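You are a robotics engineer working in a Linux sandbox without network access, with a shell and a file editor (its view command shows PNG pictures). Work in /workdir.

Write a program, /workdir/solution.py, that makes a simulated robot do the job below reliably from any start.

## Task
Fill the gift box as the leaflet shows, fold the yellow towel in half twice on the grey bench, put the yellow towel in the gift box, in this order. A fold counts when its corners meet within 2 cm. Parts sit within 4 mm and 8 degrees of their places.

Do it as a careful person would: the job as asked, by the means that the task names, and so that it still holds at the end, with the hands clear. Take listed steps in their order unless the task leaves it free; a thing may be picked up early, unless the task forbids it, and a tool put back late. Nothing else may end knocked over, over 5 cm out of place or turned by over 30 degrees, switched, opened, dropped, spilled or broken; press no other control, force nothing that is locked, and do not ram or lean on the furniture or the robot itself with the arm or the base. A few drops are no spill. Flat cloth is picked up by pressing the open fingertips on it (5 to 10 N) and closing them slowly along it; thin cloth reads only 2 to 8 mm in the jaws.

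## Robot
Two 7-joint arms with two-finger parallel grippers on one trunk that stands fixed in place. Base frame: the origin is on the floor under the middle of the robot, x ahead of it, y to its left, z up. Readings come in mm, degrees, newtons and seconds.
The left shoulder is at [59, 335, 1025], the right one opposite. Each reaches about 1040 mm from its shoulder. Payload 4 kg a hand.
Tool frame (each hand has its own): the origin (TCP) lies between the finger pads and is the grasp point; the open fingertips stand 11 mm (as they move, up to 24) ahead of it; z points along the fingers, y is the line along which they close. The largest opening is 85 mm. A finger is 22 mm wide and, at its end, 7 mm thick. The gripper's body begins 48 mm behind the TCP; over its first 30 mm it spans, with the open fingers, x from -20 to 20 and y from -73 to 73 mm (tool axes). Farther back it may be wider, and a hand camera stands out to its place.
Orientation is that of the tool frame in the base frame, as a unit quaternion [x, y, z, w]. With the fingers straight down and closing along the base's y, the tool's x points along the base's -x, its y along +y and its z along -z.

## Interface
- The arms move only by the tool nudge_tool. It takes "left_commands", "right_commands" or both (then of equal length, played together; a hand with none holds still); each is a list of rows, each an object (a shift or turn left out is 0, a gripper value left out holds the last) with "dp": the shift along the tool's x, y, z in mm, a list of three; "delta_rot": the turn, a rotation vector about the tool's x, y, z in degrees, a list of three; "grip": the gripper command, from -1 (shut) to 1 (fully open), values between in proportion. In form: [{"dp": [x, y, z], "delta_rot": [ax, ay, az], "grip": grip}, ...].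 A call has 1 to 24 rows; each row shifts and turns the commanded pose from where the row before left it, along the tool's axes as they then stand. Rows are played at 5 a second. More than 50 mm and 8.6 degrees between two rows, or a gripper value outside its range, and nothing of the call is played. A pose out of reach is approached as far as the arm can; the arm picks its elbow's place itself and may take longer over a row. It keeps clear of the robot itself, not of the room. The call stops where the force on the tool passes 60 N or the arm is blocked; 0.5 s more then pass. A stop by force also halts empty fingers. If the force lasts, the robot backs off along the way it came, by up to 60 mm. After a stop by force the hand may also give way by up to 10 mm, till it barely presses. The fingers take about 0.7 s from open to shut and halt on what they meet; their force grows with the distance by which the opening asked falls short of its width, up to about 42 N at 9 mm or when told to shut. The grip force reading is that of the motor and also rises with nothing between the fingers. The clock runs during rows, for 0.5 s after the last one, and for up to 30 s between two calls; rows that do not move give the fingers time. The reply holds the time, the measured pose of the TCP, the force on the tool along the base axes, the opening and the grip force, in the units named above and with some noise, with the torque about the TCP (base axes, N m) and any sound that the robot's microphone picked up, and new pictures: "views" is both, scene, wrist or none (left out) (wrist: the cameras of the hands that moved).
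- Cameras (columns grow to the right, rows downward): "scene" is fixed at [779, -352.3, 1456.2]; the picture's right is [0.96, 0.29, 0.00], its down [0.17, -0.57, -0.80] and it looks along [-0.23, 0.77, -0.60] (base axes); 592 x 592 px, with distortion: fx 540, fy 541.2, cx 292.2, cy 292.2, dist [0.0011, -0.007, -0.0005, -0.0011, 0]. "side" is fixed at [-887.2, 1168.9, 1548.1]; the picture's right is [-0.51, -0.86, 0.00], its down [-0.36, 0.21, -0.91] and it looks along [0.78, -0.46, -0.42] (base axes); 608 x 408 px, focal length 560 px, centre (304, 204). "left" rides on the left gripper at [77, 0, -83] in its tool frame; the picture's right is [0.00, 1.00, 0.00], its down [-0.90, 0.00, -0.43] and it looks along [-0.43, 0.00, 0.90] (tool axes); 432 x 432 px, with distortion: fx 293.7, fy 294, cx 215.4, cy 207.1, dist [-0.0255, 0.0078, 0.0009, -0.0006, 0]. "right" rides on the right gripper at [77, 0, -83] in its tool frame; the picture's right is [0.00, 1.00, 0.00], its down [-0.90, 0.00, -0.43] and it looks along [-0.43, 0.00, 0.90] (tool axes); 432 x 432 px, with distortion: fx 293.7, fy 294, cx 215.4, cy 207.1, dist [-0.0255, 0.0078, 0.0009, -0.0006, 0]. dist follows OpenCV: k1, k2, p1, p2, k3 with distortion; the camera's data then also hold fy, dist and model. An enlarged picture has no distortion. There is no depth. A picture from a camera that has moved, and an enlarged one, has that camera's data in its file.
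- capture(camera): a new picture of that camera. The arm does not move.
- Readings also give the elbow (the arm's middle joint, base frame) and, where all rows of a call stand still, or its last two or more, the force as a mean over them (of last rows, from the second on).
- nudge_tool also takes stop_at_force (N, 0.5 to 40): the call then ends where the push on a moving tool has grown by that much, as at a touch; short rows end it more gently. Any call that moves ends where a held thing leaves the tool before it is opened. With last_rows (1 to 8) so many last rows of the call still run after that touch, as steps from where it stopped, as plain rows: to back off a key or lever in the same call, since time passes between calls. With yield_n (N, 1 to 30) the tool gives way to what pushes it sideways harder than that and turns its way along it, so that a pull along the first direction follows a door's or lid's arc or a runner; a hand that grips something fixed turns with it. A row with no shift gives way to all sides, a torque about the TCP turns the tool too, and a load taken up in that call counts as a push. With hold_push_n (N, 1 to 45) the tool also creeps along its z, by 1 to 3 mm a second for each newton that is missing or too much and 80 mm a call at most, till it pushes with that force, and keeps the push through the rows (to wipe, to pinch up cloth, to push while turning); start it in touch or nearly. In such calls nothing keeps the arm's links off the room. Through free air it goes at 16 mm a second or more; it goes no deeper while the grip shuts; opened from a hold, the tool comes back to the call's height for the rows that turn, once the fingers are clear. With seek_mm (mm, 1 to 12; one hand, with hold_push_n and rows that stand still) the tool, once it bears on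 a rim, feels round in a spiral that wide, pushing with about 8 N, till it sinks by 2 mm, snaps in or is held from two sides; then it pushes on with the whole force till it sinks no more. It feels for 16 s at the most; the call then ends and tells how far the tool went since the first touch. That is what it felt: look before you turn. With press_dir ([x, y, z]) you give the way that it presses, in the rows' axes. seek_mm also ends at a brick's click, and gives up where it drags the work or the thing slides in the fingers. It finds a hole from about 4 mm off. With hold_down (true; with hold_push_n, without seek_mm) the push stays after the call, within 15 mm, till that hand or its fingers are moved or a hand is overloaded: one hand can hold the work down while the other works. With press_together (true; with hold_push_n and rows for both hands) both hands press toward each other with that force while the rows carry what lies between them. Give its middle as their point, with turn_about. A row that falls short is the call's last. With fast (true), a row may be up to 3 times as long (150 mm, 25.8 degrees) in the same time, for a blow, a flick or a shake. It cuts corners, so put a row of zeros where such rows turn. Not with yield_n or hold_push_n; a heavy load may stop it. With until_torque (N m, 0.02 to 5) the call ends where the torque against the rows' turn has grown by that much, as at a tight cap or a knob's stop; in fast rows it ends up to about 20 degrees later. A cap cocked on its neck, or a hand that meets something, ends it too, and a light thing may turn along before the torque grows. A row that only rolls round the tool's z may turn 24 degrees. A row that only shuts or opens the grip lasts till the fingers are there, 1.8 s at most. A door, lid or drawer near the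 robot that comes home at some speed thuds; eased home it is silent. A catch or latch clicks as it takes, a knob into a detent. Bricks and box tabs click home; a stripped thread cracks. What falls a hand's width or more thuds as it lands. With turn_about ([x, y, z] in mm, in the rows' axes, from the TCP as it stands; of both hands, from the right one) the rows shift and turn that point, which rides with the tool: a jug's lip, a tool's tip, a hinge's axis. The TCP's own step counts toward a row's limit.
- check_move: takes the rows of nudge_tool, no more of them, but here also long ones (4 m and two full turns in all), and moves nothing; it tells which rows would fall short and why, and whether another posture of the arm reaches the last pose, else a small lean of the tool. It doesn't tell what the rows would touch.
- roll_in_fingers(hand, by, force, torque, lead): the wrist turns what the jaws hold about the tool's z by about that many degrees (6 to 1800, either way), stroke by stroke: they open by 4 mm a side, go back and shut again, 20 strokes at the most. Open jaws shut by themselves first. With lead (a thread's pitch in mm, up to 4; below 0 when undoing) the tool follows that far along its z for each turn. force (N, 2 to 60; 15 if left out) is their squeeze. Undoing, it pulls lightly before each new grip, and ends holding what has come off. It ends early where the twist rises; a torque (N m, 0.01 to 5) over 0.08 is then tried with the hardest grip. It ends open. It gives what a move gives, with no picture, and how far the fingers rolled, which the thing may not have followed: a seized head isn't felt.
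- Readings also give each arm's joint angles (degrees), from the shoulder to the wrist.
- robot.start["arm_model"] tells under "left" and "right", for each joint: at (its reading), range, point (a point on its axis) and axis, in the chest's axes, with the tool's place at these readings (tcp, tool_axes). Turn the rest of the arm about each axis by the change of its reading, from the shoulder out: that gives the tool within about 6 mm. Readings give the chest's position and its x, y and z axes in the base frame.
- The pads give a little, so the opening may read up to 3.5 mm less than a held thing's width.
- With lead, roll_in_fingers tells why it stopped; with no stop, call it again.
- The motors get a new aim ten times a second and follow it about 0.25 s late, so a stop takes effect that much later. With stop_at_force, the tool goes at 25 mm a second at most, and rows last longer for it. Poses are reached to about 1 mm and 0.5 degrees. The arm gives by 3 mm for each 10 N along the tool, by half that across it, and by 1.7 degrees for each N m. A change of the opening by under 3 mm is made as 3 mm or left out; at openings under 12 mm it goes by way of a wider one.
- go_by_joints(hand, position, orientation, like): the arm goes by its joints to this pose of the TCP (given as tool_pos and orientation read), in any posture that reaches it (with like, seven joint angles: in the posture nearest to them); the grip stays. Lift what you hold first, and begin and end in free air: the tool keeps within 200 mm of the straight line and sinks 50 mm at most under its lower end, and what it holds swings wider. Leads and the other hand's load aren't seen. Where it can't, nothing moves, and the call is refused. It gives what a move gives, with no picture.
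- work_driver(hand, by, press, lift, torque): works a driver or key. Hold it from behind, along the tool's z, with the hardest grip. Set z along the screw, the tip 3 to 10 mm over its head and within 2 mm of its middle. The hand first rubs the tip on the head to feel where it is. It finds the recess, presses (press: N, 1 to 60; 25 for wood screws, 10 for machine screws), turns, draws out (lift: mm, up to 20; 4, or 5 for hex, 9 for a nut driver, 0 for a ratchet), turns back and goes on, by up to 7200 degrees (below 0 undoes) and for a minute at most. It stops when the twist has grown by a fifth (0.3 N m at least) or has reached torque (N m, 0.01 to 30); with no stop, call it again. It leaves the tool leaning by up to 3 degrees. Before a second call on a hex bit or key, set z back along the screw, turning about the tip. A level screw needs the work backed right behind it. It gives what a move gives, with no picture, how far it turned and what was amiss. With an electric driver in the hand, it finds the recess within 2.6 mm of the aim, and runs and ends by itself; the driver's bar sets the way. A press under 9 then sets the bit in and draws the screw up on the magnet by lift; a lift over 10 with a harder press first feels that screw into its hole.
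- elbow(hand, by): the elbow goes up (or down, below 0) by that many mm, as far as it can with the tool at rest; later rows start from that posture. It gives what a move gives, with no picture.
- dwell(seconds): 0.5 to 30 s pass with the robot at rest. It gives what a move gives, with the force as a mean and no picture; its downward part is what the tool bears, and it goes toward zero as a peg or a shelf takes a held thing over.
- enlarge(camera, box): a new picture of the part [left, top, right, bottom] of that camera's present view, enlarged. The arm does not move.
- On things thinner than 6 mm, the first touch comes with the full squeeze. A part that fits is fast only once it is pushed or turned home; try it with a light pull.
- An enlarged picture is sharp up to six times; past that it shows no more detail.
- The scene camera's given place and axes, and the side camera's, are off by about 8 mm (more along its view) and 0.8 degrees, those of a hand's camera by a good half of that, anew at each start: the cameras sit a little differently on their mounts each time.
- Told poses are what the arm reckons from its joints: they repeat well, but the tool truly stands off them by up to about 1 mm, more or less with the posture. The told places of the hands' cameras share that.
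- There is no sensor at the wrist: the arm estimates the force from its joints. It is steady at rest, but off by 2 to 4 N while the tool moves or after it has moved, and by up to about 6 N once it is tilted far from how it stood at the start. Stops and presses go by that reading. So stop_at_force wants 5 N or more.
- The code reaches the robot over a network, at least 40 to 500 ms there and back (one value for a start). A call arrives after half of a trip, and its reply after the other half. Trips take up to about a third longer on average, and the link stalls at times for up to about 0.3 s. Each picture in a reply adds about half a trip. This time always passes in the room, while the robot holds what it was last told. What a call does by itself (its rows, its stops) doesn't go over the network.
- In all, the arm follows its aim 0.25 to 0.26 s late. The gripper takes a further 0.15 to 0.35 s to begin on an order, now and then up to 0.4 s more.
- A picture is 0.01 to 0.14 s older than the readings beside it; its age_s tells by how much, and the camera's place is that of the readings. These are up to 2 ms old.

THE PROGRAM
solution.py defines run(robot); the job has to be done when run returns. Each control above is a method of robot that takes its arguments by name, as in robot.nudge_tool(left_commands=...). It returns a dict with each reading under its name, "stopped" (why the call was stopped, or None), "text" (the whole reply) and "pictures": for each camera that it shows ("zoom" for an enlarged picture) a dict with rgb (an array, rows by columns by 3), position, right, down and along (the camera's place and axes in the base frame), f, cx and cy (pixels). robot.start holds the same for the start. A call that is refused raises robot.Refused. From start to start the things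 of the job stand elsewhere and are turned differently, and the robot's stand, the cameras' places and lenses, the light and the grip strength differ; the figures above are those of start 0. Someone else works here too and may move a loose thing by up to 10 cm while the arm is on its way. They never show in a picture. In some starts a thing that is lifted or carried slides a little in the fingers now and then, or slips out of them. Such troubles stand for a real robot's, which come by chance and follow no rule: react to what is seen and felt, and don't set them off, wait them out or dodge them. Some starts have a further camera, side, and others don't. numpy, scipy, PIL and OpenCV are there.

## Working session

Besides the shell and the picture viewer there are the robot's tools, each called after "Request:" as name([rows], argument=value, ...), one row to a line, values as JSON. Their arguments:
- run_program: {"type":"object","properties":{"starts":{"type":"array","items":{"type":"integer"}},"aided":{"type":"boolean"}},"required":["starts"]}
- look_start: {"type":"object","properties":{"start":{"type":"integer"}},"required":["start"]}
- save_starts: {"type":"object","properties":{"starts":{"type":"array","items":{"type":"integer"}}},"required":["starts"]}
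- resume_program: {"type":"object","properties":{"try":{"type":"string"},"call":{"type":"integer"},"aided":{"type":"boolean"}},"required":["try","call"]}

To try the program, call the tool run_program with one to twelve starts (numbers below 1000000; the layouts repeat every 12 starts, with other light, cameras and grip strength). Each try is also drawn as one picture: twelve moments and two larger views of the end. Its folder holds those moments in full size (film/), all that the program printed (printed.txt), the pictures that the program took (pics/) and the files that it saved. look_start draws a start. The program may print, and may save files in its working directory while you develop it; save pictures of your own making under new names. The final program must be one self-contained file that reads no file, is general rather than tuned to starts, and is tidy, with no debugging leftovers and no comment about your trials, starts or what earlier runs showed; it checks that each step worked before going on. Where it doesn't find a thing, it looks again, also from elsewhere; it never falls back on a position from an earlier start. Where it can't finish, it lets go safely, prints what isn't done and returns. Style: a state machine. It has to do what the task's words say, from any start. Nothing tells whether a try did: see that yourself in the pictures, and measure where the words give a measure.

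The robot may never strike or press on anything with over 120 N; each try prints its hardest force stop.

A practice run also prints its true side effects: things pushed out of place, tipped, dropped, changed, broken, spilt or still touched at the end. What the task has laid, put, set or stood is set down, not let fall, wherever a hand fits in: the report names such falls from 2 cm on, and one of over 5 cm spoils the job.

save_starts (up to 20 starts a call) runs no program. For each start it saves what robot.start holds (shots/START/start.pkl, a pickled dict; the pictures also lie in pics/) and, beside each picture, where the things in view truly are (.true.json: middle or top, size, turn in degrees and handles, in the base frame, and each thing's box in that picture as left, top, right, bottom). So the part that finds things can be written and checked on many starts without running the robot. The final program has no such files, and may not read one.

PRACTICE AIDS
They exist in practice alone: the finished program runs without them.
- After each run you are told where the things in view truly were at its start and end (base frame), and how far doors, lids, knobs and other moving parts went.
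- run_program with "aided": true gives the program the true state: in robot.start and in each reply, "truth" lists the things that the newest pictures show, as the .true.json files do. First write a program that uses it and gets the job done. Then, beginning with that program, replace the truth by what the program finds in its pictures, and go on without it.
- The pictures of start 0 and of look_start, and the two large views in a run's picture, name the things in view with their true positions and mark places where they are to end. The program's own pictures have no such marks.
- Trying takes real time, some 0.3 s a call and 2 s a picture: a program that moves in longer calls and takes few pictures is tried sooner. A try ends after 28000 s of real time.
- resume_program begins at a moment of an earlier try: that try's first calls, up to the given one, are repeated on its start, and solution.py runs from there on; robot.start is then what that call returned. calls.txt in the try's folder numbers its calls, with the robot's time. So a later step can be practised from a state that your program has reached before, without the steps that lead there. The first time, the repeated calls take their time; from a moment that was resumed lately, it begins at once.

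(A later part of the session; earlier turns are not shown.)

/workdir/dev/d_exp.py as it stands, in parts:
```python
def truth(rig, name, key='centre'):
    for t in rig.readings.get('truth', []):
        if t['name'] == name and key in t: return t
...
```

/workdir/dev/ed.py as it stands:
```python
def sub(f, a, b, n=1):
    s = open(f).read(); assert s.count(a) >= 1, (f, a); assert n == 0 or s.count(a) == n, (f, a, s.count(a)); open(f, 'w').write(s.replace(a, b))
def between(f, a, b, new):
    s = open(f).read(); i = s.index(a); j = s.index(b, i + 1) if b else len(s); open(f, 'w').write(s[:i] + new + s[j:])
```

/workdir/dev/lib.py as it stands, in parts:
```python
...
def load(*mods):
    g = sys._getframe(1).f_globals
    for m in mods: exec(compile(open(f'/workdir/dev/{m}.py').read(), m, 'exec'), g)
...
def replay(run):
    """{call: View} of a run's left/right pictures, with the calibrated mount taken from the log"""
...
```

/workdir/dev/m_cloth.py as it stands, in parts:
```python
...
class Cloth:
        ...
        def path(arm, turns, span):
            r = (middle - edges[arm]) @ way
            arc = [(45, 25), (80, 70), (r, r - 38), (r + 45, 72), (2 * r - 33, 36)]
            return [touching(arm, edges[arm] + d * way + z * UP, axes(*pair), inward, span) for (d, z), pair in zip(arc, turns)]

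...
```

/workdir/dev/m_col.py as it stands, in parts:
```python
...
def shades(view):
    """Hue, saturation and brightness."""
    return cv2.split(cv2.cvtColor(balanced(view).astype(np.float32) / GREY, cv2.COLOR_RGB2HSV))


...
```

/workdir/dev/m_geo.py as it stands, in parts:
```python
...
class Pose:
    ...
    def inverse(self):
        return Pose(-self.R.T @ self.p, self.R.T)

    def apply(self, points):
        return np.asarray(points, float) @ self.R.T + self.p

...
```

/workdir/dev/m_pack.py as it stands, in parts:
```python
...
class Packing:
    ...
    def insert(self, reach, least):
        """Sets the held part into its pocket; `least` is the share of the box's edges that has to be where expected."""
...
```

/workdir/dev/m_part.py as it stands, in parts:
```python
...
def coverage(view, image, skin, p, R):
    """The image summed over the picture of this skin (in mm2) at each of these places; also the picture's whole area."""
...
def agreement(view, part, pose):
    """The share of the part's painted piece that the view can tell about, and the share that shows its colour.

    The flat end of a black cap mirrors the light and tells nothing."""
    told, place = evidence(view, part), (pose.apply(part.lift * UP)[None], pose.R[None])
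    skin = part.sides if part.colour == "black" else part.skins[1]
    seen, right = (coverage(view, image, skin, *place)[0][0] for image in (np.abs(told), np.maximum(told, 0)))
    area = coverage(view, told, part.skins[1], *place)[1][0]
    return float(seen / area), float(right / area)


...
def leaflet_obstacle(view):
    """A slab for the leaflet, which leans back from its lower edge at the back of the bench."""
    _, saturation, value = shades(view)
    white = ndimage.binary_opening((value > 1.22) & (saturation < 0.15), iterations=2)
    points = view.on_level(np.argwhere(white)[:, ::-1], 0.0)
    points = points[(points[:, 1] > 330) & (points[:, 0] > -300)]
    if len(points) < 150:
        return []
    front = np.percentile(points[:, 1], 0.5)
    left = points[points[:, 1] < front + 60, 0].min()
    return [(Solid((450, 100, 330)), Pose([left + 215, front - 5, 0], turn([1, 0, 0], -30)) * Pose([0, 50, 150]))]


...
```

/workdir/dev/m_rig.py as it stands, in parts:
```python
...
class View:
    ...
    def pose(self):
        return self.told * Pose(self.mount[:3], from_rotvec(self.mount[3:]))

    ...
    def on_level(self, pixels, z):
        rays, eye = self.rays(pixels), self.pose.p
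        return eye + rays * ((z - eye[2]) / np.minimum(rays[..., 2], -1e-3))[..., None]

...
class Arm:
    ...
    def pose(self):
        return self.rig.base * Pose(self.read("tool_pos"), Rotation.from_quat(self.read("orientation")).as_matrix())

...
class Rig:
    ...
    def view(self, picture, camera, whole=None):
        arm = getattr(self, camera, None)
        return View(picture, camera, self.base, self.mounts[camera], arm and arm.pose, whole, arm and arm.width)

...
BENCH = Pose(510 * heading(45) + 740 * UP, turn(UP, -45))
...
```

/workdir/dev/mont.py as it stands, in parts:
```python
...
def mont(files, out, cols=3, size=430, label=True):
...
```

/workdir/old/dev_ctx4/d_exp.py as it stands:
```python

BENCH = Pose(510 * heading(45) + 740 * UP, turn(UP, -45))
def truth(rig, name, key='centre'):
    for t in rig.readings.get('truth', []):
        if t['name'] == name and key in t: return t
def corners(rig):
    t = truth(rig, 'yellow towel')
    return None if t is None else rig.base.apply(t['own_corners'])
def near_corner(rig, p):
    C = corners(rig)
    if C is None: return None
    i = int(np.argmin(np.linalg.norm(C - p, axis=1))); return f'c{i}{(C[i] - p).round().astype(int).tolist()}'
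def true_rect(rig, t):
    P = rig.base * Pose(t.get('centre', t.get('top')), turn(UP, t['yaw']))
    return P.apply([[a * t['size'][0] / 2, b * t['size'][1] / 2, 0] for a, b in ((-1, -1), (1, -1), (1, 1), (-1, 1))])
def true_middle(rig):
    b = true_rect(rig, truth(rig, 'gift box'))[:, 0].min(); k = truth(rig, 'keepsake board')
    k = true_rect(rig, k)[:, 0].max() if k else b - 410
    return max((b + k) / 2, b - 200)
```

```bash
cd /workdir/dev; cat m_cloth.py
```

```text
# ---------------------------------------------------------------- handling the towel

ALONG, AWAY = heading(0), heading(90)
# In the second fold the inner layers come out longer than the outer ones by this much. The first fold is
# laid askew, so that this excess is shared between the two ends of the hem.
INNER_EXCESS, SKEW = 23.0, 3.2
ONCE_FOLDED, TWICE_FOLDED = np.array([283.0, 208.0]), np.array([146.0, 209.0])
# The folded towel is gripped this far from its corners, with its hem standing out this far over the bench's edge.
HOLD, OVERHANG = 58.0, 32.0
# The fingertips' way with it as (y, z, pitch): up from the bench's edge, and down along the bay.
LIFTING = ((3, 18, 28), (15, 48, 45), (53, 98, 65), (113, 153, 80), (163, 218, 88), (163, 300, 88))
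LAYING = ((92, 300, 88), (100, 180, 88), (72, 148, 85), (5, 95, 75), (-45, 56, 65), (-75, 30, 55))


def fingertip(R):
    """The lowest edge of the shut fingertips, in the tool's frame."""
    return np.array([np.clip(-63 * R[2, 0], -11, 11), 0.0, 24.0])


def touching(arm, touch, R, about=None, span=708.0):
    """The pose with the fingertips at `touch`, leaned from R about the axis no more than the arm's reach demands."""
    about = np.cross(level(touch - arm.kin.shoulder), UP) if about is None else about
    for lean in sorted(range(-85, 86), key=abs):
        leaned = turn(about, lean) @ R
        pose = Pose(touch - leaned @ fingertip(leaned), leaned)
        if leaned[2, 2] < 0 and 258 < arm.kin.span(pose) < span:
            return pose
    raise Trouble(f"the {arm.name} hand cannot reach the towel")


def flat_tool(pitch, yaw, side):
    """Fingers that close on the faces of level cloth: pointing along y but for the yaw, then pitched down."""
    return turn(ALONG, -pitch) @ frame(heading(90 + yaw), heading(90 + yaw + 90 * side))


def upward(pose):
    """The way along the closing line from the lower finger to the upper one."""
    return pose.R[:, 1] * np.sign(pose.R[2, 1])


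class Pinch:
    """Where and how a hand takes up cloth: the pose at the touch, the opening, and its drift per mm of closing."""

    def __init__(self, pose, opening, drift=np.zeros(3), clear=20.0):
        self.pose, self.opening, self.drift, self.clear = pose, opening, drift, clear

    @classmethod
    def at_corner(cls, arm, tip, camera_side, lean=0.0):
        R = tool_down(camera_side, lean)
        pose = touching(arm, at_height(tip.p + 16 * tip.inward, 0), R, R[:, 1], 712)
        return cls(pose, 48.0, R[:, 1] * np.clip(1.41 * R[:, 1] @ tip.inward, -1, 1) * 0.42, 22.0 if tip.flaw < 1 else 45.0)

    @classmethod
    def across(cls, arm, edge, inward, R, about, bite=38.0, drift=0.0, clear=20.0):
        """One finger comes down beside the edge, the other one `bite` inside it."""
        pose = touching(arm, at_height(edge + inward * (bite - 12) / 2, 0), R, about, 718)
        return cls(pose, bite + 12, inward * drift, clear)


class Cloth:
    """Both hands' work on the towel, in the free lane between the board and the box."""

    def __init__(self, rig, box, board, obstacles):
        self.rig, self.left, self.right, self.obstacles = rig, rig.left, rig.right, obstacles
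        rim = resample(box.apply(Solid(BOX).corners()[:4]), 5.0)
        board_edge, box_edge = board.apply(Board.pieces[0][0].corners())[:, 0].max(), rim[rim[:, 1] < 270, 0].min(initial=320)
        self.bounds = board_edge, box_edge
        self.lane = Pose([min(max(box_edge - 200, board_edge + 150, -10), box_edge - 165), 0.0, 0.0])
        self.edge = Pose([min(box_edge - 97, 150), -OVERHANG, 0.0])
        self.missed = []
        note('LANE', self.lane.p[0], np.array(self.bounds))  #D

    def spot(self, x, y, z):
        return self.lane.apply([x, y, z])

    def grasp(self, arm):
        return arm.pose.apply(fingertip(arm.pose.R))

    def apart(self):
        return norm(self.grasp(self.left) - self.grasp(self.right))

    def holding(self, *arms):
        if any(arm.width < 1.3 for arm in arms):
            raise Trouble("the towel slipped from the fingers")

    def stand_by(self):
        """The right hand waits before the bench with the front of the lane in its camera's view."""
        pose = Pose(self.spot(175, -60, 170), tool_down(135, 38))
        if self.right.misses(pose):
            self.rig.travel(self.right, pose, opening=50.0)

    def survey(self, x=0.0, z=4.0):
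        self.rig.travel(self.left, Pose(self.spot(x, 95, 325), tool_down(90, 18)), opening=85.0)
        return outline(self.rig.look("left"), z)

    def make_room(self):
        self.rig.travel(self.left, Pose(self.spot(-280, 130, 280), tool_down(90, 10)))

    def part_arms(self):
        """Takes the empty hands out of each other's way."""
        self.lift_empty_hands()
        for arm, step in 2 * [(self.left, self.make_room), (self.right, lambda: self.rig.travel(self.right, RIGHT_PARKED))]:
            if arm not in self.busy():
                with contextlib.suppress(Trouble):
                    step()

    def has_room(self, pinch):
        return clearance(pinch.pose.shifted(4 * UP).apply(hand_points(pinch.opening)), self.obstacles, 2.0) > 1

    def pinch(self, pinches, push=7.0):
        """Presses the open fingertips on the cloth and closes them slowly along it."""
        rig = self.rig
        for arm, pinch in pinches.items():
            rig.travel(arm, pinch.pose.shifted((pinch.clear + 55) * UP), [pinch.pose], opening=pinch.opening)
        rig.go({arm: [pinch.pose.shifted(pinch.clear * UP)] for arm, pinch in pinches.items()})
        rows = {}
        for arm, pinch in pinches.items():
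            rig.move({arm: [pinch.pose.backed(finger_reach(pinch.opening) - 24).shifted(-3 * UP)]}, speed=25, stop_at_force=5)
            openings = [*np.linspace(pinch.opening, 12, 7), 0.0]
            rows[f"{arm.name}_commands"] = [
                {"grip": grip_command(b), "dp": (pinch.pose.R.T @ pinch.drift * (a - max(b, 6)) + [0, 0, 0.01]).tolist()}
                for a, b in zip(openings, openings[1:])] + [{}] * 3
        if rig.call("nudge_tool", **rows, hold_push_n=push)["stopped"]:
            rig.grip(list(pinches), 0.0, 0.0, 0.0, hold_push_n=push)
        for arm in pinches:
            arm.opening = 0.0
            note('PINCH', arm.name, 'w', arm.width, self.grasp(arm).round(), 'lean', angle_between(arm.pose.R[:, 2], -UP), near_corner(rig, self.grasp(arm)), self.has_room(pinches[arm]))  #D
        empty = [self.grasp(arm) for arm in pinches if arm.width < 1.3]
        self.missed = self.missed + empty if empty else []
        if empty:
            self.let_go(*pinches)
            raise Trouble("the fingers did not get hold of the towel")

    def let_go(self, *arms):
        self.rig.grip(arms, 50.0)
        self.rig.move({arm: [arm.pose.backed(45).shifted(15 * UP), arm.pose.backed(70).shifted(60 * UP)] for arm in arms})

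    def two_hands(self, frame, left_x, right_x, way, speed=180.0, facing=40.0):
        """Both hands carry the towel through (y, z, left lean, right lean), their cameras turned inward by `facing`."""
        ahead, axis = azimuth(frame.R[:, 1]), frame.R[:, 0]
        left = [touching(self.left, frame.apply([left_x, y, z]), tool_down(ahead - facing, lean, ahead), axis) for y, z, lean, _ in way]
        right = [touching(self.right, frame.apply([right_x, y, z]), tool_down(ahead + facing, lean, ahead), axis, 712) for y, z, _, lean in way]
        self.rig.go({self.left: left, self.right: right}, speed=speed)
        self.holding(self.left, self.right)

    def busy(self):
        """The hands that hold the towel."""
        return [arm for arm in (self.left, self.right) if arm.opening == 0 and arm.width > 1.3]

    def lift_empty_hands(self):
        for arm in (self.left, self.right):
            if arm not in self.busy() and arm.pose.p[2] < 75:
                self.let_go(arm)

    def set_down(self):
        """Lowers whatever the hands hold into the lane and lets go."""
        held, ways = self.busy(), {}
        self.lift_empty_hands()
        if len(held) == 1:
            self.part_arms()
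        for arm in held:
            x = 0 if len(held) == 1 else 90 if arm is self.right else -90
            tip = self.grasp(arm)
            high = max(tip[2], 60) if self.bounds[0] < tip[0] < self.bounds[1] else 420
            ways[arm] = [arm.pose.shifted((high - tip[2]) * UP),
                         *(touching(arm, self.spot(x, y, z), tool_down(90)) for y, z in ((100, high), (190, 45)))]
        if held:
            self.rig.move(ways, speed=150.0)
            self.let_go(*held)

    # Opening out

    def free_tips(self, ring):
        return [t for t in tips(ring) if -10 < t.p[1] < 350 and t.angle < 150
                and clearance(at_height(t.p + 16 * t.inward, 4)[None], self.obstacles) > 1]

    def tell(self, found):  #D
        held = self.grasp(self.right)  #D
        note('TIPS', ' '.join(f'({t.p[0]:.0f},{t.p[1]:.0f} f{t.flaw:.1f} d{norm(t.p - held):.0f} {near_corner(self.rig, t.p)})' for t in found))  #D

    def pinch_left(self, tip, low=20.0, high=160.0, lean=0.0):
        return Pinch.at_corner(self.left, tip, np.clip(wrap(azimuth(tip.inward) - 90) + 90, low, high), lean)

    def pinch_right(self, tip):
        outward = azimuth(tip.p - self.right.kin.shoulder)
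        return Pinch.at_corner(self.right, tip, outward + np.clip(wrap(azimuth(tip.inward) - outward), -2, 18))

    def pinch_top(self, ring):
        R = tool_down(90)
        return Pinch(touching(self.left, at_height(ring.mean(axis=0), 0), R, R[:, 1]), 42.0, clear=55.0)

    def best_tip(self, ring):
        """The pinch for the tip of the heap that looks most like a corner; None if the hand gets at none."""
        found = sorted(self.free_tips(ring), key=lambda t: t.flaw + 6 * sum(norm(level(t.p - p)) < 40 for p in self.missed))
        self.tell(found)  #D
        return next(filter(self.has_room, map(self.pinch_left, found)), None)

    def one_hand(self, way, speed=200.0):
        """The left hand carries the towel along the lane through (y, z)."""
        self.rig.go({self.left: [touching(self.left, self.spot(-15, y, z), tool_down(60, 8, 90)) for y, z in way]}, speed=speed)
        self.holding(self.left)

    def wipe_end(self, short):
        """The left hand draws the hanging towel over the bench's edge, so that its lowest corner trails; returns that tip."""
        self.rig.go({self.left: [self.left.pose.shifted(130 * UP)]})
        if abs(self.left.joints[2]) > 20:
            self.rig.call("elbow", hand="left", by=100)
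        self.one_hand([(130, 400), (60, 520)], 240.0)
        self.one_hand([(-70, 520), (-70, 170), (150, 130) if short else (200, 170)], 200.0)
        for stage in [(200, 170), (255, 200), (335, 200), None][0 if short else 1:]:
            ring = outline(self.rig.look("right"), 4.0)
            if ring[:, 1].min() > 12 or stage is None:
                break
            self.one_hand([stage], 160.0)
        found = [t for t in self.free_tips(ring) if t.p[1] < min(ring[:, 1].min() + 30, 185)]
        self.tell(found)  #D
        found = [t for t in found if self.has_room(self.pinch_right(t))]
        if not found:
            raise Trouble("no end of the towel lies free")
        return min(found, key=lambda t: t.p[1] + 5 * min(t.flaw, 4))

    def stretch(self):
        """Lifts the towel in both hands and draws them apart until it pulls; returns how far apart they are."""
        self.rig.go({arm: [arm.pose.shifted(60 * UP)] for arm in (self.left, self.right) if arm.pose.p[2] < 150})
        width = max(self.apart(), 190.0)
        self.two_hands(self.lane, 140 - width, 140, [(110, 300, 0, 40), (60, 440, 5, 38)])
        away = self.left.pose.shifted(min(0, width - 455) * ALONG)
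        for _ in range(3):
            taut = self.rig.move({self.left: [away]}, speed=24.0, stop_at_force=5)
            note('TAUT', width, self.apart(), taut and taut[:7], self.left.width, self.right.width, cs(self.rig))  #D
            if taut:
                self.rig.move({self.left: [self.left.pose.shifted(8 * ALONG)]})
            if self.apart() > 222:
                break
        self.holding(self.left, self.right)
        return self.apart()

    def lay_wide(self, width):
        """Wipes the stretched towel over the bench's edge, lays its hanging corners in front and frees the left hand."""
        depth = np.interp(width, [300, 455], [330, 215])
        self.two_hands(self.lane, 160 - width, 160, [(-65, 400, 0, 25), (-65, depth - 70, 0, 15),
                                                     (170, depth - 80, 0, 40), (235, depth - 145, 0, 45)], 170.0)
        self.rig.go({self.left: [touching(self.left, self.spot(max(180 - width, -170), 265, 55), tool_down(60))]}, speed=150.0)
        self.let_go(self.left)

    def next_corner(self):
        """The pinch for the corner that shares a short hem with the one in the right hand, if it lies free."""
        held = self.grasp(self.right)
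        found = [t for t in self.free_tips(self.survey(-20)) if t.p[1] < held[1] - 50]
        self.tell(found)  #D
        found = [t for t in found if 110 < norm(t.p - held) < SHORT + 5 and t.p[0] < held[0] - 20 and t.flaw < 2.5]
        for tip in sorted(found, key=lambda t: t.flaw + (norm(t.p - held) < 170)):
            for pinch in (self.pinch_left(tip, 140, 150, lean) for lean in (-15, -28, -40)):
                way = [pinch.pose.shifted(75 * UP), pinch.pose]
                if self.has_room(pinch) and (tip.p[0] < held[0] - 130 or self.rig.reaches(self.left, way)):
                    return pinch
        return None

    def front_corners(self, ring):
        """A pinch for each hand, if two corners lie free in front, well apart; else None."""
        a, b = near_end(ring)
        if a and max(a.flaw, b.flaw) < 1 and b.p[0] - a.p[0] > 190 and 0 < b.p[1] < 140 and a.p[1] > 0:
            pinches = {self.left: self.pinch_left(a), self.right: self.pinch_right(b)}
            return pinches if all(map(self.has_room, pinches.values())) else None
        return None

    def lay_aside(self):
        self.rig.go({self.right: [touching(self.right, self.spot(120, 230, 45), tool_down(120))]})
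        self.let_go(self.right)

    def lay_flat(self, width):
        """Wipes the towel, held by a short hem, over the bench's edge and lays it down with the other hem in front."""
        half = width / 2
        self.two_hands(self.lane, -half, half, [(-60, 440, 15, 35), (-60, 290, 10, 25), (90, 255, 15, 35), (235, 215, 20, 55),
                                                (270, 155, 20, 62), (230, 135, 15, 55), (185, 85, 5, 45), (170, 35, 0, 42)], 150.0)
        self.let_go(self.left, self.right)

    def slide(self, hem, goal, inside, **pressing):
        """The left hand's fingertips press lightly on the towel, this far inside its hem, and take the hem to the goal."""
        arm = self.left
        pose = touching(arm, hem.apply([0, inside, 0]), hem.R @ tool_down(90))
        self.rig.travel(arm, pose.shifted(85 * UP), [pose], opening=70.0)
        self.rig.go({arm: [pose.shifted(38 * UP)]})
        self.rig.move({arm: [pose.shifted(-10 * UP)]}, speed=25.0, stop_at_force=5)
        self.rig.move({arm: [goal * hem.inverse() * arm.pose]}, speed=70.0, **pressing)
        self.rig.move({arm: [arm.pose.shifted(70 * UP)]})

    def slide_forward(self, a, b):
        """Draws the flat towel's hem, from a to b, to the front of the lane."""
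        self.slide(Pose(level(a + b) / 2, turn(UP, azimuth(b - a))), Pose(self.spot(0, 26, 0)), 35.0, hold_push_n=4)

    # Folding

    def take_hem(self, a, b):
        """Takes the near hem by its ends a and b."""
        along = unit(level(b - a))
        inward = np.cross(UP, along)
        ahead = azimuth(inward)
        self.pinch({self.left: Pinch.across(self.left, a + 14 * along, inward, tool_down(ahead - 90, 2, ahead), inward),
                    self.right: Pinch.across(self.right, b - 14 * along, inward, tool_down(ahead + 90, 2, ahead), along)})
        note('TOOK', a, b, cs(self.rig))  #D
        half = self.apart() / 2
        self.two_hands(self.lane, -half, half, [(50, 50, 0, 10), (50, 200, 0, 30)], 200.0, 90.0)
        return half

    def lay_half(self, half):
        """Wipes the hanging towel over the bench's edge and lays its lower half flat; returns the frame of its hem, or None."""
        self.two_hands(self.lane, -half, half, [(50, 330, 10, 35), (10, 400, 15, 35)], 200.0, 90.0)
        self.two_hands(self.lane, -half, half, [(-60, 400, 15, 25), (-60, 270, 10, 15), (90, 235, 10, 35), (255, 228, 5, 60)], 150.0, 90.0)
        self.two_hands(self.lane, -half, half, [(272, 180, -15, 62)], 100.0, 90.0)
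        hem = self.lower_hem(Pose(self.spot(0, 40, 0)), 50.0)
        return hem if hem and abs(azimuth(hem.R[:, 0])) < 7 and hem.p[1] > 12 else None

    def corner_near(self, arm, spot, leeway):
        found = [t for t in tips(outline(self.rig.look(arm.name), 4.0)) if norm(level(t.p - spot)) < leeway and t.flaw < 3]
        note('CORNER', arm.name, [(t.p[:2].round(1).tolist(), round(float(t.flaw), 1), t.runs, near_corner(self.rig, t.p)) for t in found])  #D
        return min(found, key=lambda t: t.flaw, default=None)

    def lower_hem(self, expected, leeway, both=False):
        """The frame at the middle of the hem that lies on the bench, from its corners as the hands' cameras see them."""
        ends = expected.apply([[-SHORT / 2, 0, 0], [SHORT / 2, 0, 0]])
        left = self.corner_near(self.left, ends[0], leeway)
        right = both and self.corner_near(self.right, ends[1], leeway)
        if right:
            ends = np.array([left.p if left else ends[0], right.p])
            return Pose(level(ends.mean(axis=0)), turn(UP, azimuth(ends[1] - ends[0])))
        if left:
            along = expected.R[:, 0] if both else left.squareness()
            return Pose(level(left.p + along * SHORT / 2), turn(UP, azimuth(along)))
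        return None

    def fold_down(self, half, hem):
        """Lays the hem in the hands on the one on the bench, which it looks at again on the way."""
        for i, way in enumerate(([(190, 160, -15, 55), (160, 135, -10, 45), (120, 100, 0, 35)], [(75, 55, 0, 25)], [(45, 32, 0, 20)], [(27, 22, 0, 15)])):
            if i:
                hem = self.lower_hem(hem, 25.0, both=i > 1) or hem
            note('HEM', hem.apply([[-140, 0, 0], [140, 0, 0]])[:, :2], cs(self.rig))  #D
            self.two_hands(hem * Pose([0, LONG / 2, 0], turn(UP, -SKEW)) * Pose([0, 1 - LONG / 2, 0]), -half, half, way, 110.0, 90.0)
        note('LOW', self.grasp(self.left).round(), self.grasp(self.right).round(), cs(self.rig))  #D
        self.slip_out([self.left, self.right], hem.R @ [0, -20, 12], 50.0)
        note('GAP1', gaps(self.rig, 1))  #D

    def slip_out(self, arms, shift, opening):
        """Opens the fingers while they move off the cloth's edge, and lifts them."""
        self.rig.move({arm: [arm.pose.shifted(shift * [0.4, 0.4, 0.25]), arm.pose.shifted(shift)] for arm in arms}, speed=40.0, opening=opening)
        self.rig.move({arm: [arm.pose.shifted(40 * UP), arm.pose.shifted(40 * UP).backed(55)] for arm in arms})

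    def fold_again(self, ring):
        """Takes the right edge of the folded towel in both hands and lays it on the left one."""
        left, right, frame = self.left, self.right, Oblong(ring).frame
        near_left, near_right, far_right = (bounding_corner(ring, frame, ways) for ways in ((-1, -1), (1, -1), (1, 1)))
        way, side = unit(near_left - near_right), unit(far_right - near_right)
        middle, inward = (near_right + near_left - INNER_EXCESS / 2 * way) / 2, np.cross(UP, side)
        edges, shy = {left: far_right - 24 * side, right: near_right + 14 * side}, np.clip(-0.2 * (near_left[0] + 140), 0, 10)

        def axes(tilt, lean):
            return turn(-inward, lean) @ tool_down(azimuth(side), tilt, azimuth(inward))

        def path(arm, turns, span):
            r = (middle - edges[arm]) @ way
            arc = [(45, 25), (80, 70), (r, r - 38), (r + 45, 72), (2 * r - 33, 36)]
            return [touching(arm, edges[arm] + d * way + z * UP, axes(*pair), inward, span) for (d, z), pair in zip(arc, turns)]

        note('EDGES', near_left, near_right, far_right, cs(self.rig))  #D
        self.pinch({left: Pinch.across(left, edges[left], inward, axes(7, 0), inward, drift=0.5),
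                    right: Pinch.across(right, edges[right], inward, axes(7, 20), inward, drift=0.5)})
        note('TOOK', cs(self.rig))  #D
        self.rig.go({left: path(left, [(5, 0)] + [(0, 0)] * 4, 708),
                     right: path(right, [(5, 25), (0, 30), (5, 33), (10 + shy, 32), (15 + shy, 30)], 716)}, speed=100.0)
        self.holding(left, right)
        note('LOW', self.grasp(self.left).round(), self.grasp(self.right).round(), cs(self.rig))  #D
        self.slip_out([left, right], 45 * way + 5 * UP, 55.0)
        note('GAP2', gaps(self.rig, 2))  #D

    # Carrying

    def see_stack(self, x):
        """The outline of the twice folded towel, which is expected at x, from right above it."""
        ring = self.survey(x - self.lane.p[0], 14.0)
        return ring if abs(ring[:, 0].mean() - x) < 45 else self.survey(ring[:, 0].mean() - self.lane.p[0], 14.0)

    def is_at_edge(self, stack):
        x, y, _ = stack.frame.apply([HOLD, 0, 0])
        return abs(azimuth(stack.frame.R[:, 0])) < 7 and abs(y + OVERHANG + 6) < 11 and abs(x - HOLD + TWICE_FOLDED[0] / 2 - self.edge.p[0]) < 30

    def slide_to_edge(self, stack):
        """Slides the folded towel until its open end stands out over the bench's edge, where fingers fit round it."""
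        self.slide(stack.frame * Pose([stack.size[0] / 2, 0, 0]), self.edge, 85.0)

    def ways_into(self, bay, x):
        """The hand's ways from the hem at x into the bay, best first: the frame it lays along, and its poses."""
        arm, ways = self.left, []
        for end, yaw, side in itertools.product((bay, bay * spun(180)), range(-20, 31, 10), (-1, 1)):
            places = [(Pose([x, 0, 0]), ALONG, step) for step in LIFTING]
            about = unit(np.cross(level(end.p - arm.kin.shoulder), UP)) + 2 * end.R[:, 0]
            places += [(end * Pose([HOLD - TWICE_FOLDED[0] / 2, 0, 0]), about, step) for step in LAYING]
            wished = [place.R @ flat_tool(pitch, yaw, side) for place, _, (_, _, pitch) in places]
            with contextlib.suppress(Trouble):
                poses = [touching(arm, place.apply([0, y, z]), R, about, 714) for (place, about, (y, z, _)), R in zip(places, wished)]
                run = arm.kin.follow(densely([poses[0].shifted([0, -45, -20]), *poses]), arm.joints)
                if run:
                    ways.append((run[0] + 6 * max(turn_between(pose.R, R) for pose, R in zip(poses, wished)) + abs(yaw), end, poses))
        return [way[1:] for way in sorted(ways, key=lambda way: way[0])]

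    def take_stack(self, stack, bay):
        """Grips all layers of the overhanging hem by their faces; returns the frame to lay along and the way there."""
        arm, rig = self.left, self.rig
        for end, (grip, *way) in self.ways_into(bay, stack.frame.apply([HOLD, 0, 0])[0])[:6]:
            wide = grip.shifted(4 * AWAY - 22 * upward(grip))
            rig.travel(arm, wide.shifted(-55 * AWAY), [wide], opening=85.0)
            if rig.reaches(arm, [wide, grip, *way]):
                rig.go({arm: [wide]}, speed=60.0)
                step = (grip.R.T @ (grip.p - wide.p) / 5).tolist()
                rig.call("nudge_tool", left_commands=[{"dp": step, "grip": grip_command(mm)} for mm in np.linspace(72, 20, 5)] + [{"grip": -1}])
                arm.opening = 0.0
                note('STACK', arm.width, gaps(rig, 2))  #D
                self.holding(arm)
                return end, way
        raise Trouble("the arm finds no way to carry the towel")

    def lay_in(self, end, way):
        """Lets the folded towel hang from the fingers, and lays it along the bay with its closed end first."""
        arm, rig = self.left, self.rig
        for leg in (way[:len(LIFTING) - 1], way[len(LIFTING) - 1:len(LIFTING)], way[len(LIFTING):]):
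            rig.go({arm: leg}, speed=120.0, spin=30.0)
            note('LEG', arm.width, self.grasp(arm).round(), gaps(rig, 2))  #D
            self.holding(arm)
        rig.move({arm: [arm.pose.shifted(d * upward(arm.pose)) for d in (8, 14)]}, speed=40.0, opening=38.0)
        rig.move({arm: [arm.pose.shifted(end.R @ step) for step in ([0, -28, 10], [0, -45, 70])]}, speed=50.0)
        note('GAP3', gaps(rig, 2), end.local(corners(rig)).round() if corners(rig) is not None else '')  #D
```

```bash
cd /workdir/dev; cat m_job.py; cat d_lim.py d_exp.py lib.py; cat t_49.py
```

```text
# ---------------------------------------------------------------- the job

MOST_STEPS, MOST_SETBACKS = 260, 36


class Job:
    """The state machine. Each state does one step, checks it, and returns the next state."""

    def __init__(self, robot):
        self.rig = Rig(robot, BENCH)
        self.packing, self.cloth = Packing(self.rig), None
        self.plan = self.ring = self.hem = self.laid = None
        self.rounds = self.retaken = self.spreads = self.folds = 0
        self.towel_in = False

    def run(self):
        state, setbacks = self.prepare, []
        for _ in range(MOST_STEPS):
            note('STATE', state.__name__)  #D
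            try:
                state = state()
            except Exception as trouble:
                note('TROUBLE', state.__name__, trouble if isinstance(trouble, Trouble) else traceback.format_exc())  #D
                setbacks.append(trouble)
                state = self.recovery(state, trouble)
            if state is None or len(setbacks) > MOST_SETBACKS:
                break
        if state:
            self.let_go()
            print(f"Stopped. Not done: {'; '.join(self.undone()) or 'the last check'}. Last setback: {(setbacks or ['none'])[-1]}.")
        else:
            print("Done: the parts are in their places, and the towel lies folded twice in the box.")

    def undone(self):
        left = [f"the {part.title} is not in its place" for part in PARTS if part not in self.packing.seated]
        return left + ["the towel is not folded twice"] * (self.folds < 2) + ["the towel is not in the box"] * (not self.towel_in)

    def recovery(self, state, trouble):
        """The state that follows a setback in this one."""
        if state in (self.prepare, self.prepare_right):
            return self.prepare
        if self.packing.held:
            return {self.put_in: self.aim_again, self.put_down: self.lower_here}.get(state, self.put_down)
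        if self.cloth:
            return self.part_arms if isinstance(trouble, Blocked) else self.free_hands
        return self.look_again

    def let_go(self):
        """Sets down what the hands hold, and lifts them clear."""
        for step in (self.put_down, self.lower_here):
                if self.packing.held:
                    step()
            self.cloth.set_down() if self.cloth else self.packing.back_off()

    # Filling the box

    def prepare(self):
        self.rig.travel(self.rig.right, RIGHT_PARKED)
        self.packing.find_box()
        self.packing.box = self.packing.calibrate(self.rig.left)
        return self.prepare_right

    def prepare_right(self):
        self.packing.see_board()
        self.packing.calibrate(self.rig.right)
        self.rig.travel(self.rig.right, RIGHT_PARKED)
        return self.choose

    def look_again(self):
        self.packing.back_off()
        self.packing.take_stock()
        return self.choose

    def choose(self):
        packing = self.packing
        part = packing.next_part()
        if part is None:
            return self.check_parts
        if part not in packing.loose:
            packing.take_stock()
            return self.choose
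        self.plan = packing.plan(part)
        return self.take

    def take(self):
        part, move, into_pocket = self.plan
        try:
            self.packing.take(part, move)
        except Trouble:
            self.packing.shun(part, move.grasp)
            raise
        return self.put_in if into_pocket else self.set_aside

    def put_in(self):
        self.packing.insert(self.plan[1].put, 0.6)
        return self.choose

    def aim_again(self):
        """Finds the box anew with the part in the hand, and tries its pocket once more."""
        packing = self.packing
        packing.shun(packing.part, self.plan[1].grasp)
        packing.back_off()
        packing.find_box()
        reach = packing.way_to(alike(packing.part, packing.box * seat(packing.part)))
        if reach is None:
            return self.put_down
        packing.insert(reach, 0.28)
        return self.choose

    def set_aside(self):
        self.packing.set_aside(self.plan[1].put)
        return self.choose

    def put_down(self):
        self.packing.back_off()
        self.packing.put_down()
        return self.choose

    def lower_here(self):
        self.packing.lower_here()
        return self.choose

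    def check_parts(self):
        self.packing.check_box()
        if self.packing.next_part():
            return self.choose
        return None if self.towel_in else self.find_lane

    # Opening the towel out

    def find_lane(self):
        packing = self.packing
        packing.take_stock()
        packing.heap = []
        self.cloth = Cloth(self.rig, packing.box, packing.board, packing.obstacles())
        return self.look_at_towel

    def part_arms(self):
        self.cloth.part_arms()
        return self.free_hands

    def free_hands(self):
        """Sets the towel down after a setback. Folds that the hands did not disturb are kept."""
        if self.cloth.busy():
            self.folds = 0
        self.cloth.set_down()
        return (self.look_at_towel, self.check_once, self.check_twice)[self.folds]

    def look_at_towel(self):
        self.folds = 0
        self.cloth.stand_by()
        self.ring = self.cloth.survey()
        self.hem = near_hem(self.ring)
        note('NEAR', self.hem and np.array(self.hem), cs(self.rig))  #D
        if self.hem is None:
            return self.take_corners
        return self.fold_once if max(end[1] for end in self.hem) < 44 and min(end[1] for end in self.hem) > 5 else self.slide_forward

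    def take_ends(self):
        """The left hand lifts the towel by a tip, and the right one takes the end that hangs lowest."""
        cloth = self.cloth
        self.rounds, self.spreads, self.folds = self.rounds + 1, 0, 0
        pinch = cloth.best_tip(self.ring) if self.rounds % 5 and len(cloth.missed) < 3 else None
        cloth.pinch({cloth.left: pinch or cloth.pinch_top(self.ring)})
        cloth.pinch({cloth.right: cloth.pinch_right(cloth.wipe_end(short=pinch is None))})
        return self.spread

    def take_corners(self):
        """Takes a towel that is nearly open by two corners at once, where they lie free; not twice in a row."""
        pinches = self.cloth.front_corners(self.ring) if self.spreads and self.retaken < self.rounds else None
        if pinches is None:
            return self.take_ends
        self.retaken, self.spreads = self.rounds, 1
        self.cloth.pinch(pinches)
        return self.spread

    def spread(self):
        """Stretches the towel; lays it flat if it hangs by a short hem, else the left hand goes on to the next corner."""
        cloth = self.cloth
        width = cloth.stretch()
        if width < SHORT + 5 and self.spreads:
            cloth.lay_flat(width)
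            return self.look_at_towel
        cloth.lay_wide(width)
        self.spreads += 1
        pinch = cloth.next_corner() if self.spreads < 3 else None
        if pinch is None:
            cloth.lay_aside()
            return self.look_at_towel
        cloth.pinch({cloth.left: pinch})
        return self.spread

    def slide_forward(self):
        self.cloth.slide_forward(*self.hem)
        return self.look_at_towel

    # Folding it and putting it in

    def fold_once(self):
        half = self.cloth.take_hem(*self.hem)
        hem = self.cloth.lay_half(half) or self.cloth.lay_half(half)
        if hem is None:
            raise Trouble("the towel's lower half does not lie flat")
        self.cloth.fold_down(half, hem)
        return self.check_once

    def check_once(self):
        self.cloth.stand_by()
        self.ring = self.cloth.survey(z=7.0)
        sheet = Oblong(self.ring)
        if not sheet.measures(ONCE_FOLDED):
            return self.take_ends
        self.folds = 1
        return self.fold_twice

    def fold_twice(self):
        self.cloth.fold_again(self.ring)
        self.folds = 2
        self.ring = self.ring - 70 * ALONG
        return self.check_twice

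    def check_twice(self):
        self.rig.travel(self.rig.right, RIGHT_PARKED)
        self.ring = self.cloth.see_stack(self.ring[:, 0].mean())
        stack = Oblong(self.ring)
        if not stack.measures(TWICE_FOLDED):
            self.folds = 0
            return self.check_once
        return self.put_towel_in if self.cloth.is_at_edge(stack) else self.slide_to_edge

    def slide_to_edge(self):
        self.cloth.slide_to_edge(Oblong(self.ring))
        self.ring = self.ring + (self.cloth.edge.p[0] - self.ring[:, 0].mean()) * ALONG
        return self.check_twice

    def put_towel_in(self):
        self.packing.find_box()
        self.laid, way = self.cloth.take_stack(Oblong(self.ring), self.packing.box * BAY)
        self.folds = 0
        self.cloth.lay_in(self.laid, way)
        return self.check_towel

    def check_towel(self):
        view = self.packing.find_box()
        self.ring = outline(view, 18.0)
        inside = (np.abs((self.packing.box * BAY).local(self.ring)[:, :2]) < BAY_SIZE / 2 + 6).all()
        stack = Oblong(self.laid.local(self.ring))
        note('INSIDE', inside, np.abs((self.packing.box * BAY).local(self.ring)[:, :2]).max(axis=0))  #D
        self.towel_in = stack.measures(TWICE_FOLDED) and inside
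        if not self.towel_in:
            return self.take_out
        self.folds, self.cloth = 2, None
        return self.check_parts

    def take_out(self):
        self.cloth.pinch({self.rig.left: self.cloth.pinch_top(self.ring)})
        return self.free_hands


def run(robot):
    Job(robot).run()
REAL_LIMIT = 3400

def truth(rig, name, key='centre'):
    for t in rig.readings.get('truth', []):
        if t['name'] == name and key in t: return t
def corners(rig):
    t = truth(rig, 'yellow towel')
    return None if t is None or 'own_corners' not in t else rig.base.apply(t['own_corners'])
def near_corner(rig, p):
    C = corners(rig)
    if C is None: return None
    i = int(np.argmin(np.linalg.norm(C - p, axis=1))); return f'c{i}{(C[i] - p).round().astype(int).tolist()}'
def true_rect(rig, t):
    P = rig.base * Pose(t.get('centre', t.get('top')), turn(UP, t['yaw']))
    return P.apply([[a * t['size'][0] / 2, b * t['size'][1] / 2, 0] for a, b in ((-1, -1), (1, -1), (1, 1), (-1, 1))])
def true_bounds(rig):
    c = true_rect(rig, truth(rig, 'gift box')); e = np.vstack([np.linspace(c[i], c[i - 1], 60) for i in range(4)]); b = e[e[:, 1] < 270, 0].min(); k = truth(rig, 'keepsake board')
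    k = true_rect(rig, k)[:, 0].max() if k else b - 410
    return k, b
def true_error(rig, part, pose):
    for t in rig.readings.get('truth', []):
        if t['name'].startswith(part.colour) and 'centre' in t:
            return f"err{(pose.p - rig.base.apply(t['centre'])).round(1).tolist()} tilt {angle_between(pose.R[:, 2], UP):.1f}/{t['tilt']}".replace(', ', ',')
def cs(rig):
    C = corners(rig)
    return '' if C is None else str(np.round(C).astype(int).tolist()).replace(' ', '')
def gaps(rig, folds):
    C = corners(rig)
    if C is None: return ''
    pairs = ((0, 1), (3, 2)) + (((0, 3), (1, 2), (0, 2), (1, 3)) if folds == 2 else ())
    return f"worst {max(norm((C[i] - C[j])[:2]) for i, j in pairs):.0f} {cs(rig)}"
import pickle, glob, json, sys, os
def load(*mods):
    g = sys._getframe(1).f_globals
    for m in mods: exec(compile(open(f'/workdir/dev/{m}.py').read(), m, 'exec'), g)
def pic(path):
    import cv2, numpy as np
    d = json.load(open(path[:-4] + '.json')); d['rgb'] = cv2.imread(path)[..., ::-1].copy(); return d
def views(run, cam=None):
    """(call number, picture dict, reply) of each captured picture of a run"""
    d = glob.glob(f'/workdir/runs/{run}')[0]; log = pickle.load(open(d + '/log.pkl', 'rb'))
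    acc = {}
    for i, (n, k, r) in enumerate(log): acc = {**acc, **r}; log[i] = (n, k, acc)
    caps = [(i, c, r) for i, (n, k, r) in enumerate(log) if i for c in r['pictures']]
    fs = sorted(glob.glob(d + '/pics/*.png'), key=lambda f: int(os.path.basename(f).split('_')[0]))[-len(caps):]
    return {i: (pic(f), r) for f, (i, c, r) in zip(fs, caps) if cam in (None, c)}
def wrist(V, k, m, cam='left'):
    g = sys._getframe(1).f_globals; base = g['BENCH'].inverse(); p, r = V[k]
    return g['View'](p, cam, base, m, base * g['Pose'](r[cam + '_tool_pos'], g['Rotation'].from_quat(r[cam + '_orientation']).as_matrix()))
def things(s):
    T = {}
    for f in sorted(glob.glob(f'/workdir/shots/{s}/pics/*.true.json')):
        for t in json.load(open(f))['things']:
            if 'centre' in t: T[t['name'].split()[0]] = t
    return T
def data30(s):
    """overview, calibration, survey views, zooms {name: [views]} of run 030"""
    import numpy as np
    g = sys._getframe(1).f_globals; base = g['BENCH'].inverse(); m = np.zeros(6)
    V = views(f'030_start{s}'); names = [l.split()[3] for l in open(f'/workdir/runs/030_start{s}/log.txt') if 'ZOOM' in l]; full, zooms = [], {}
    for k in sorted(V):
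        p, r = V[k]; T = base * g['Pose'](r['left_tool_pos'], g['Rotation'].from_quat(r['left_orientation']).as_matrix())
        if p['f'] < 300: full.append(g['View'](p, 'left', base, m, T))
        else: zooms.setdefault(names.pop(0), []).append(g['View'](p, 'left', base, m, T, full[-1]))
    return full[:2], full[2:7], full[7:], zooms
def replay(run):
    """{call: View} of a run's left/right pictures, with the calibrated mount taken from the log"""
    import numpy as np, re
    g = sys._getframe(1).f_globals; base = g['BENCH'].inverse(); m = np.zeros(6); out = {}; whole = {}
    for l in open(f'/workdir/runs/{run}/log.txt'):
        if 'CALIB' in l: a, b = re.findall(r'\[([^\[\]]*)\]', l)[-2:]; m[:3] = eval(a); m[3:] = np.radians(eval(b)) / 10
    for l in open(f'/workdir/runs/{run}/log.txt'):
        if 'MOUNTED' in l: m[:] = eval(l[l.index('MOUNTED') + 8:])
    log = pickle.load(open(f'/workdir/runs/{run}/log.pkl', 'rb'))
    for k, (p, r) in views(run).items():
        cam = log[k][1].get('camera'); hand = cam in ('left', 'right')
        T = base * g['Pose'](r[cam + '_tool_pos'], g['Rotation'].from_quat(r[cam + '_orientation']).as_matrix()) if hand else None
        out[k] = g['View'](p, cam, base, m if cam == 'left' else np.zeros(6), T, whole.get(cam) if log[k][0] == 'enlarge' else None, r[cam + '_width'] if hand else None)
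        out[k].truth = {t['name'].split()[0]: t for t in r.get('truth', []) if 'centre' in t}
        if log[k][0] != 'enlarge': whole[cam] = out[k]
    return out

def recal(V):
    """recalibrates the mount of a replay with the present box model"""
    g = sys._getframe(1).f_globals; base = g['BENCH'].inverse(); cal = [V[k] for k in sorted(V) if k <= 19][-5:]; t = cal[-1].truth['gift']
    return g['fit_box'](cal, g['Pose'](g['at_height'](base.apply(t['centre']), 0), g['turn'](g['UP'], t['yaw'] + 45.)), lambda v, b: v.inside(v.project(b.apply(g['EDGE_POINTS'])), 6) & ~g['sample'](g['behind_fingers'](v).astype('f'), v.project(b.apply(g['EDGE_POINTS']))[None])[0].astype(bool), True, (6., 3., 1.5, 1.))[0]
from lib import *
load('m_geo','m_kin','m_rig','d_exp','m_col','m_out','m_box','m_part','m_hand','m_plan'); from mont import mont
note=lambda *a: print('  ',*[np.round(x,1) if isinstance(x,(np.ndarray,float)) else x for x in a])
V=replay('043_start49'); ks=[k for k in sorted(V) if 38<k<80 and V[k].whole is None]; print(ks)
for k in ks:
    print(k,[(s.half*2,p.p.round()) for s,p in leaflet_obstacle(V[k])])
mont([V[k].rgb[...,::-1] for k in ks[:4]],'/workdir/v/a.png',2,640)
```

```bash
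cd /workdir/dev; cat > /tmp/e1.py <<'E'
import sys; sys.path.insert(0,'/workdir/dev')
from ed import *
sub('m_part.py','''    white = ndimage.binary_opening((value > 1.22) & (saturation < 0.15), iterations=2)
    points = view.on_level(np.argwhere(white)[:, ::-1], 0.0)
    points = points[(points[:, 1] > 330) & (points[:, 0] > -300)]
    if len(points) < 150:
        return []
''','''    white = ndimage.binary_opening((value > 1.22) & (saturation < 0.15), iterations=2)
    labels, _ = ndimage.label(ndimage.binary_dilation(white, iterations=5))
    points, patches = view.on_level(np.argwhere(white)[:, ::-1], 0.0), labels[white]
    behind = (points[:, 1] > 330) & (points[:, 0] > -300)
    points = points[behind & (patches == np.bincount(patches[behind], minlength=1).argmax())]
    if len(points) < 300:
        return []
''')
sub('m_part.py','''    area = coverage(view, told, part.skins[1], *place)[1][0]
''','''    area = coverage(view, told, part.skins[1], *place)[1][0] + 1e-6
''')
E
python3 /tmp/e1.py
cat > t_49.py <<'E'
from lib import *
load('m_geo','m_kin','m_rig','d_exp','m_col','m_out','m_box','m_part','m_hand','m_plan'); from mont import mont
note=lambda *a: None
for run in sorted(glob.glob('/workdir/runs/04[0-3]_start*'))+sorted(glob.glob('/workdir/runs/03[3-9]_start*')):
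    run=os.path.basename(run)
    try: V=replay(run)
    except Exception as e: print(run,'x'); continue
    ks=[k for k in sorted(V) if 30<k<48 and V[k].whole is None and V[k].camera=='left' and V[k].pose.p[2]>450]
    for k in ks[-1:]:
        t=[t for t in V[k].truth.values() if 'leaf' in t['name']]
        print(run,k,[(p.p.round()) for s,p in leaflet_obstacle(V[k])], t and (BENCH.inverse().apply(t[0]['centre']).round(), t[0]['size']))
E
python3 t_49.py
```

```text
041_start37 46 [array([310., 486., 105.])] []
041_start39 41 [array([ 97., 530., 105.])] []
041_start42 42 [array([ 93., 540., 105.])] []
041_start43 41 [array([130., 537., 105.])] []
041_start46 42 [array([ 66., 516., 105.])] []
041_start47 41 [array([137., 540., 105.])] []
043_start49 41 [array([-85., 444., 105.])] []
043_start51 41 [array([101., 533., 105.])] []
043_start54 41 [array([ 94., 540., 105.])] []
043_start55 41 [array([131., 535., 105.])] []
043_start58 41 [array([ 65., 514., 105.])] []
043_start59 41 [array([139., 540., 105.])] []
036_start24 41 [array([211., 546., 105.])] []
036_start26 41 [array([ 31., 514., 105.])] []
036_start28 41 [array([  3., 529., 105.])] []
036_start29 45 [array([140., 515., 105.])] []
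036_start32 42 [array([ 72., 518., 105.])] []
036_start33 41 [array([148., 533., 105.])] []
```

```bash
cd /workdir/dev; ./lg 043 'black|TROUBLE' 170 | grep start54 | head -40; grep -n "" /workdir/runs/043_start54/log.txt | grep -E "black|TROUBLE" | head -30 | cut -c1-170
```

```text
== runs/043_start54
103:[81 102.1] black [0.12, 0.61, 0.1, -1.22, 0.61]
104:[81 102.1] black [0.03, -1.25]
384:[260 408.0] black [0.1, -1.38]
385:[260 408.0] black [0.57, 0.75, 0.71, -0.11]
405:[278 434.1] black [0.2, -1.43]
406:[278 434.1] black [-0.64, -2.24, 0.03]
428:[299 464.3] black [0.14, 0.34, 0.34, 0.53, 0.31]
429:[299 464.3] black [0.72, -0.01]
430:[299 464.3] black [0.59, -2.79, 0.25, 0.15]
455:[323 510.5] black [0.72, -0.14, -0.37, 0.05, 0.94]
456:[323 510.5] black [0.63, 0.6, -0.36, -0.53, 0.8]
457:[323 510.5] black [-1.51, 0.43, 0.37, 0.35, 0.28]
493:[358 563.1] black [0.45, 0.61, 0.33, 0.83, 0.61]
494:[358 563.1] black [-0.6, 0.64, -0.53, 0.79, 0.75, -0.55]
495:[358 563.1] black [0.64, -0.72, -0.05, 0.23]
517:[379 588.8] black [0.88, 0.83, 0.88, 1.11, 1.09]
518:[379 588.8] black [1.08, 1.11, 0.04, -0.05, 1.14]
519:[379 588.8] black [1.11, -0.14, -0.02, -0.01, 1.1]
537:[396 619.1] black [0.59, 0.59, 0.77, 0.56]
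538:[396 619.1] TROUBLE choose the black face paint stick was not found
558:[414 647.9] black [0.02, -2.2, -0.22]
559:[414 647.9] black [0.53, 0.79, 0.59, -0.12]
579:[432 675.4] black [0.64, -1.52]
580:[432 675.4] black [0.15, 0.6, 0.11]
602:[453 706.0] black [0.09, 0.35, 0.39, 0.46, 0.33]
603:[453 706.0] black [0.07, 0.13, 0.28, 0.25, 0.13]
604:[453 706.0] black [0.62, -0.06]
629:[477 752.3] black [0.7, -0.04, -0.03, -0.39, 0.94]
630:[477 752.3] black [0.65, 0.55, 0.0, -0.09, 0.71]
631:[477 752.3] black [0.71, -0.04, 0.68, -0.44, 0.77]
```

```bash
cd /workdir/dev; cat > t_49.py <<'E'
from lib import *
load('m_geo','m_kin','m_rig','d_exp','m_col','m_out','m_box','m_part','m_hand','m_plan'); from mont import mont
note=lambda *a: None
ims=[]
for run,k in (('043_start49',41),('041_start37',46)):
    v=replay(run)[k]; _,s,val=shades(v)
    white = ndimage.binary_opening((val > 1.22) & (s < 0.15), iterations=2)
    im=v.rgb[...,::-1].copy(); im[white]=(255,0,255); ims.append(im)
V=replay('043_start54')
ks=[k for k in sorted(V) if 38<k<82 and V[k].whole is None]; print(ks)
for k in ks[:4]: ims.append(V[k].rgb[...,::-1])
print(V[41].truth.get('black'), BENCH.inverse().apply(V[41].truth['black']['centre']))
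mont(ims,'/workdir/v/a.png',3,480)
E
python3 t_49.py
```

```text
[41, 44, 58, 71]
{'name': 'black face paint stick', 'centre': [206.0, 610.0, 784.0], 'size': [19.0, 19.0, 70.0], 'yaw': 1.0, 'tilt': 0, 'foot_top_z': [749.0, 819.0]} [-285.6711396    66.99913345   44.        ]
```

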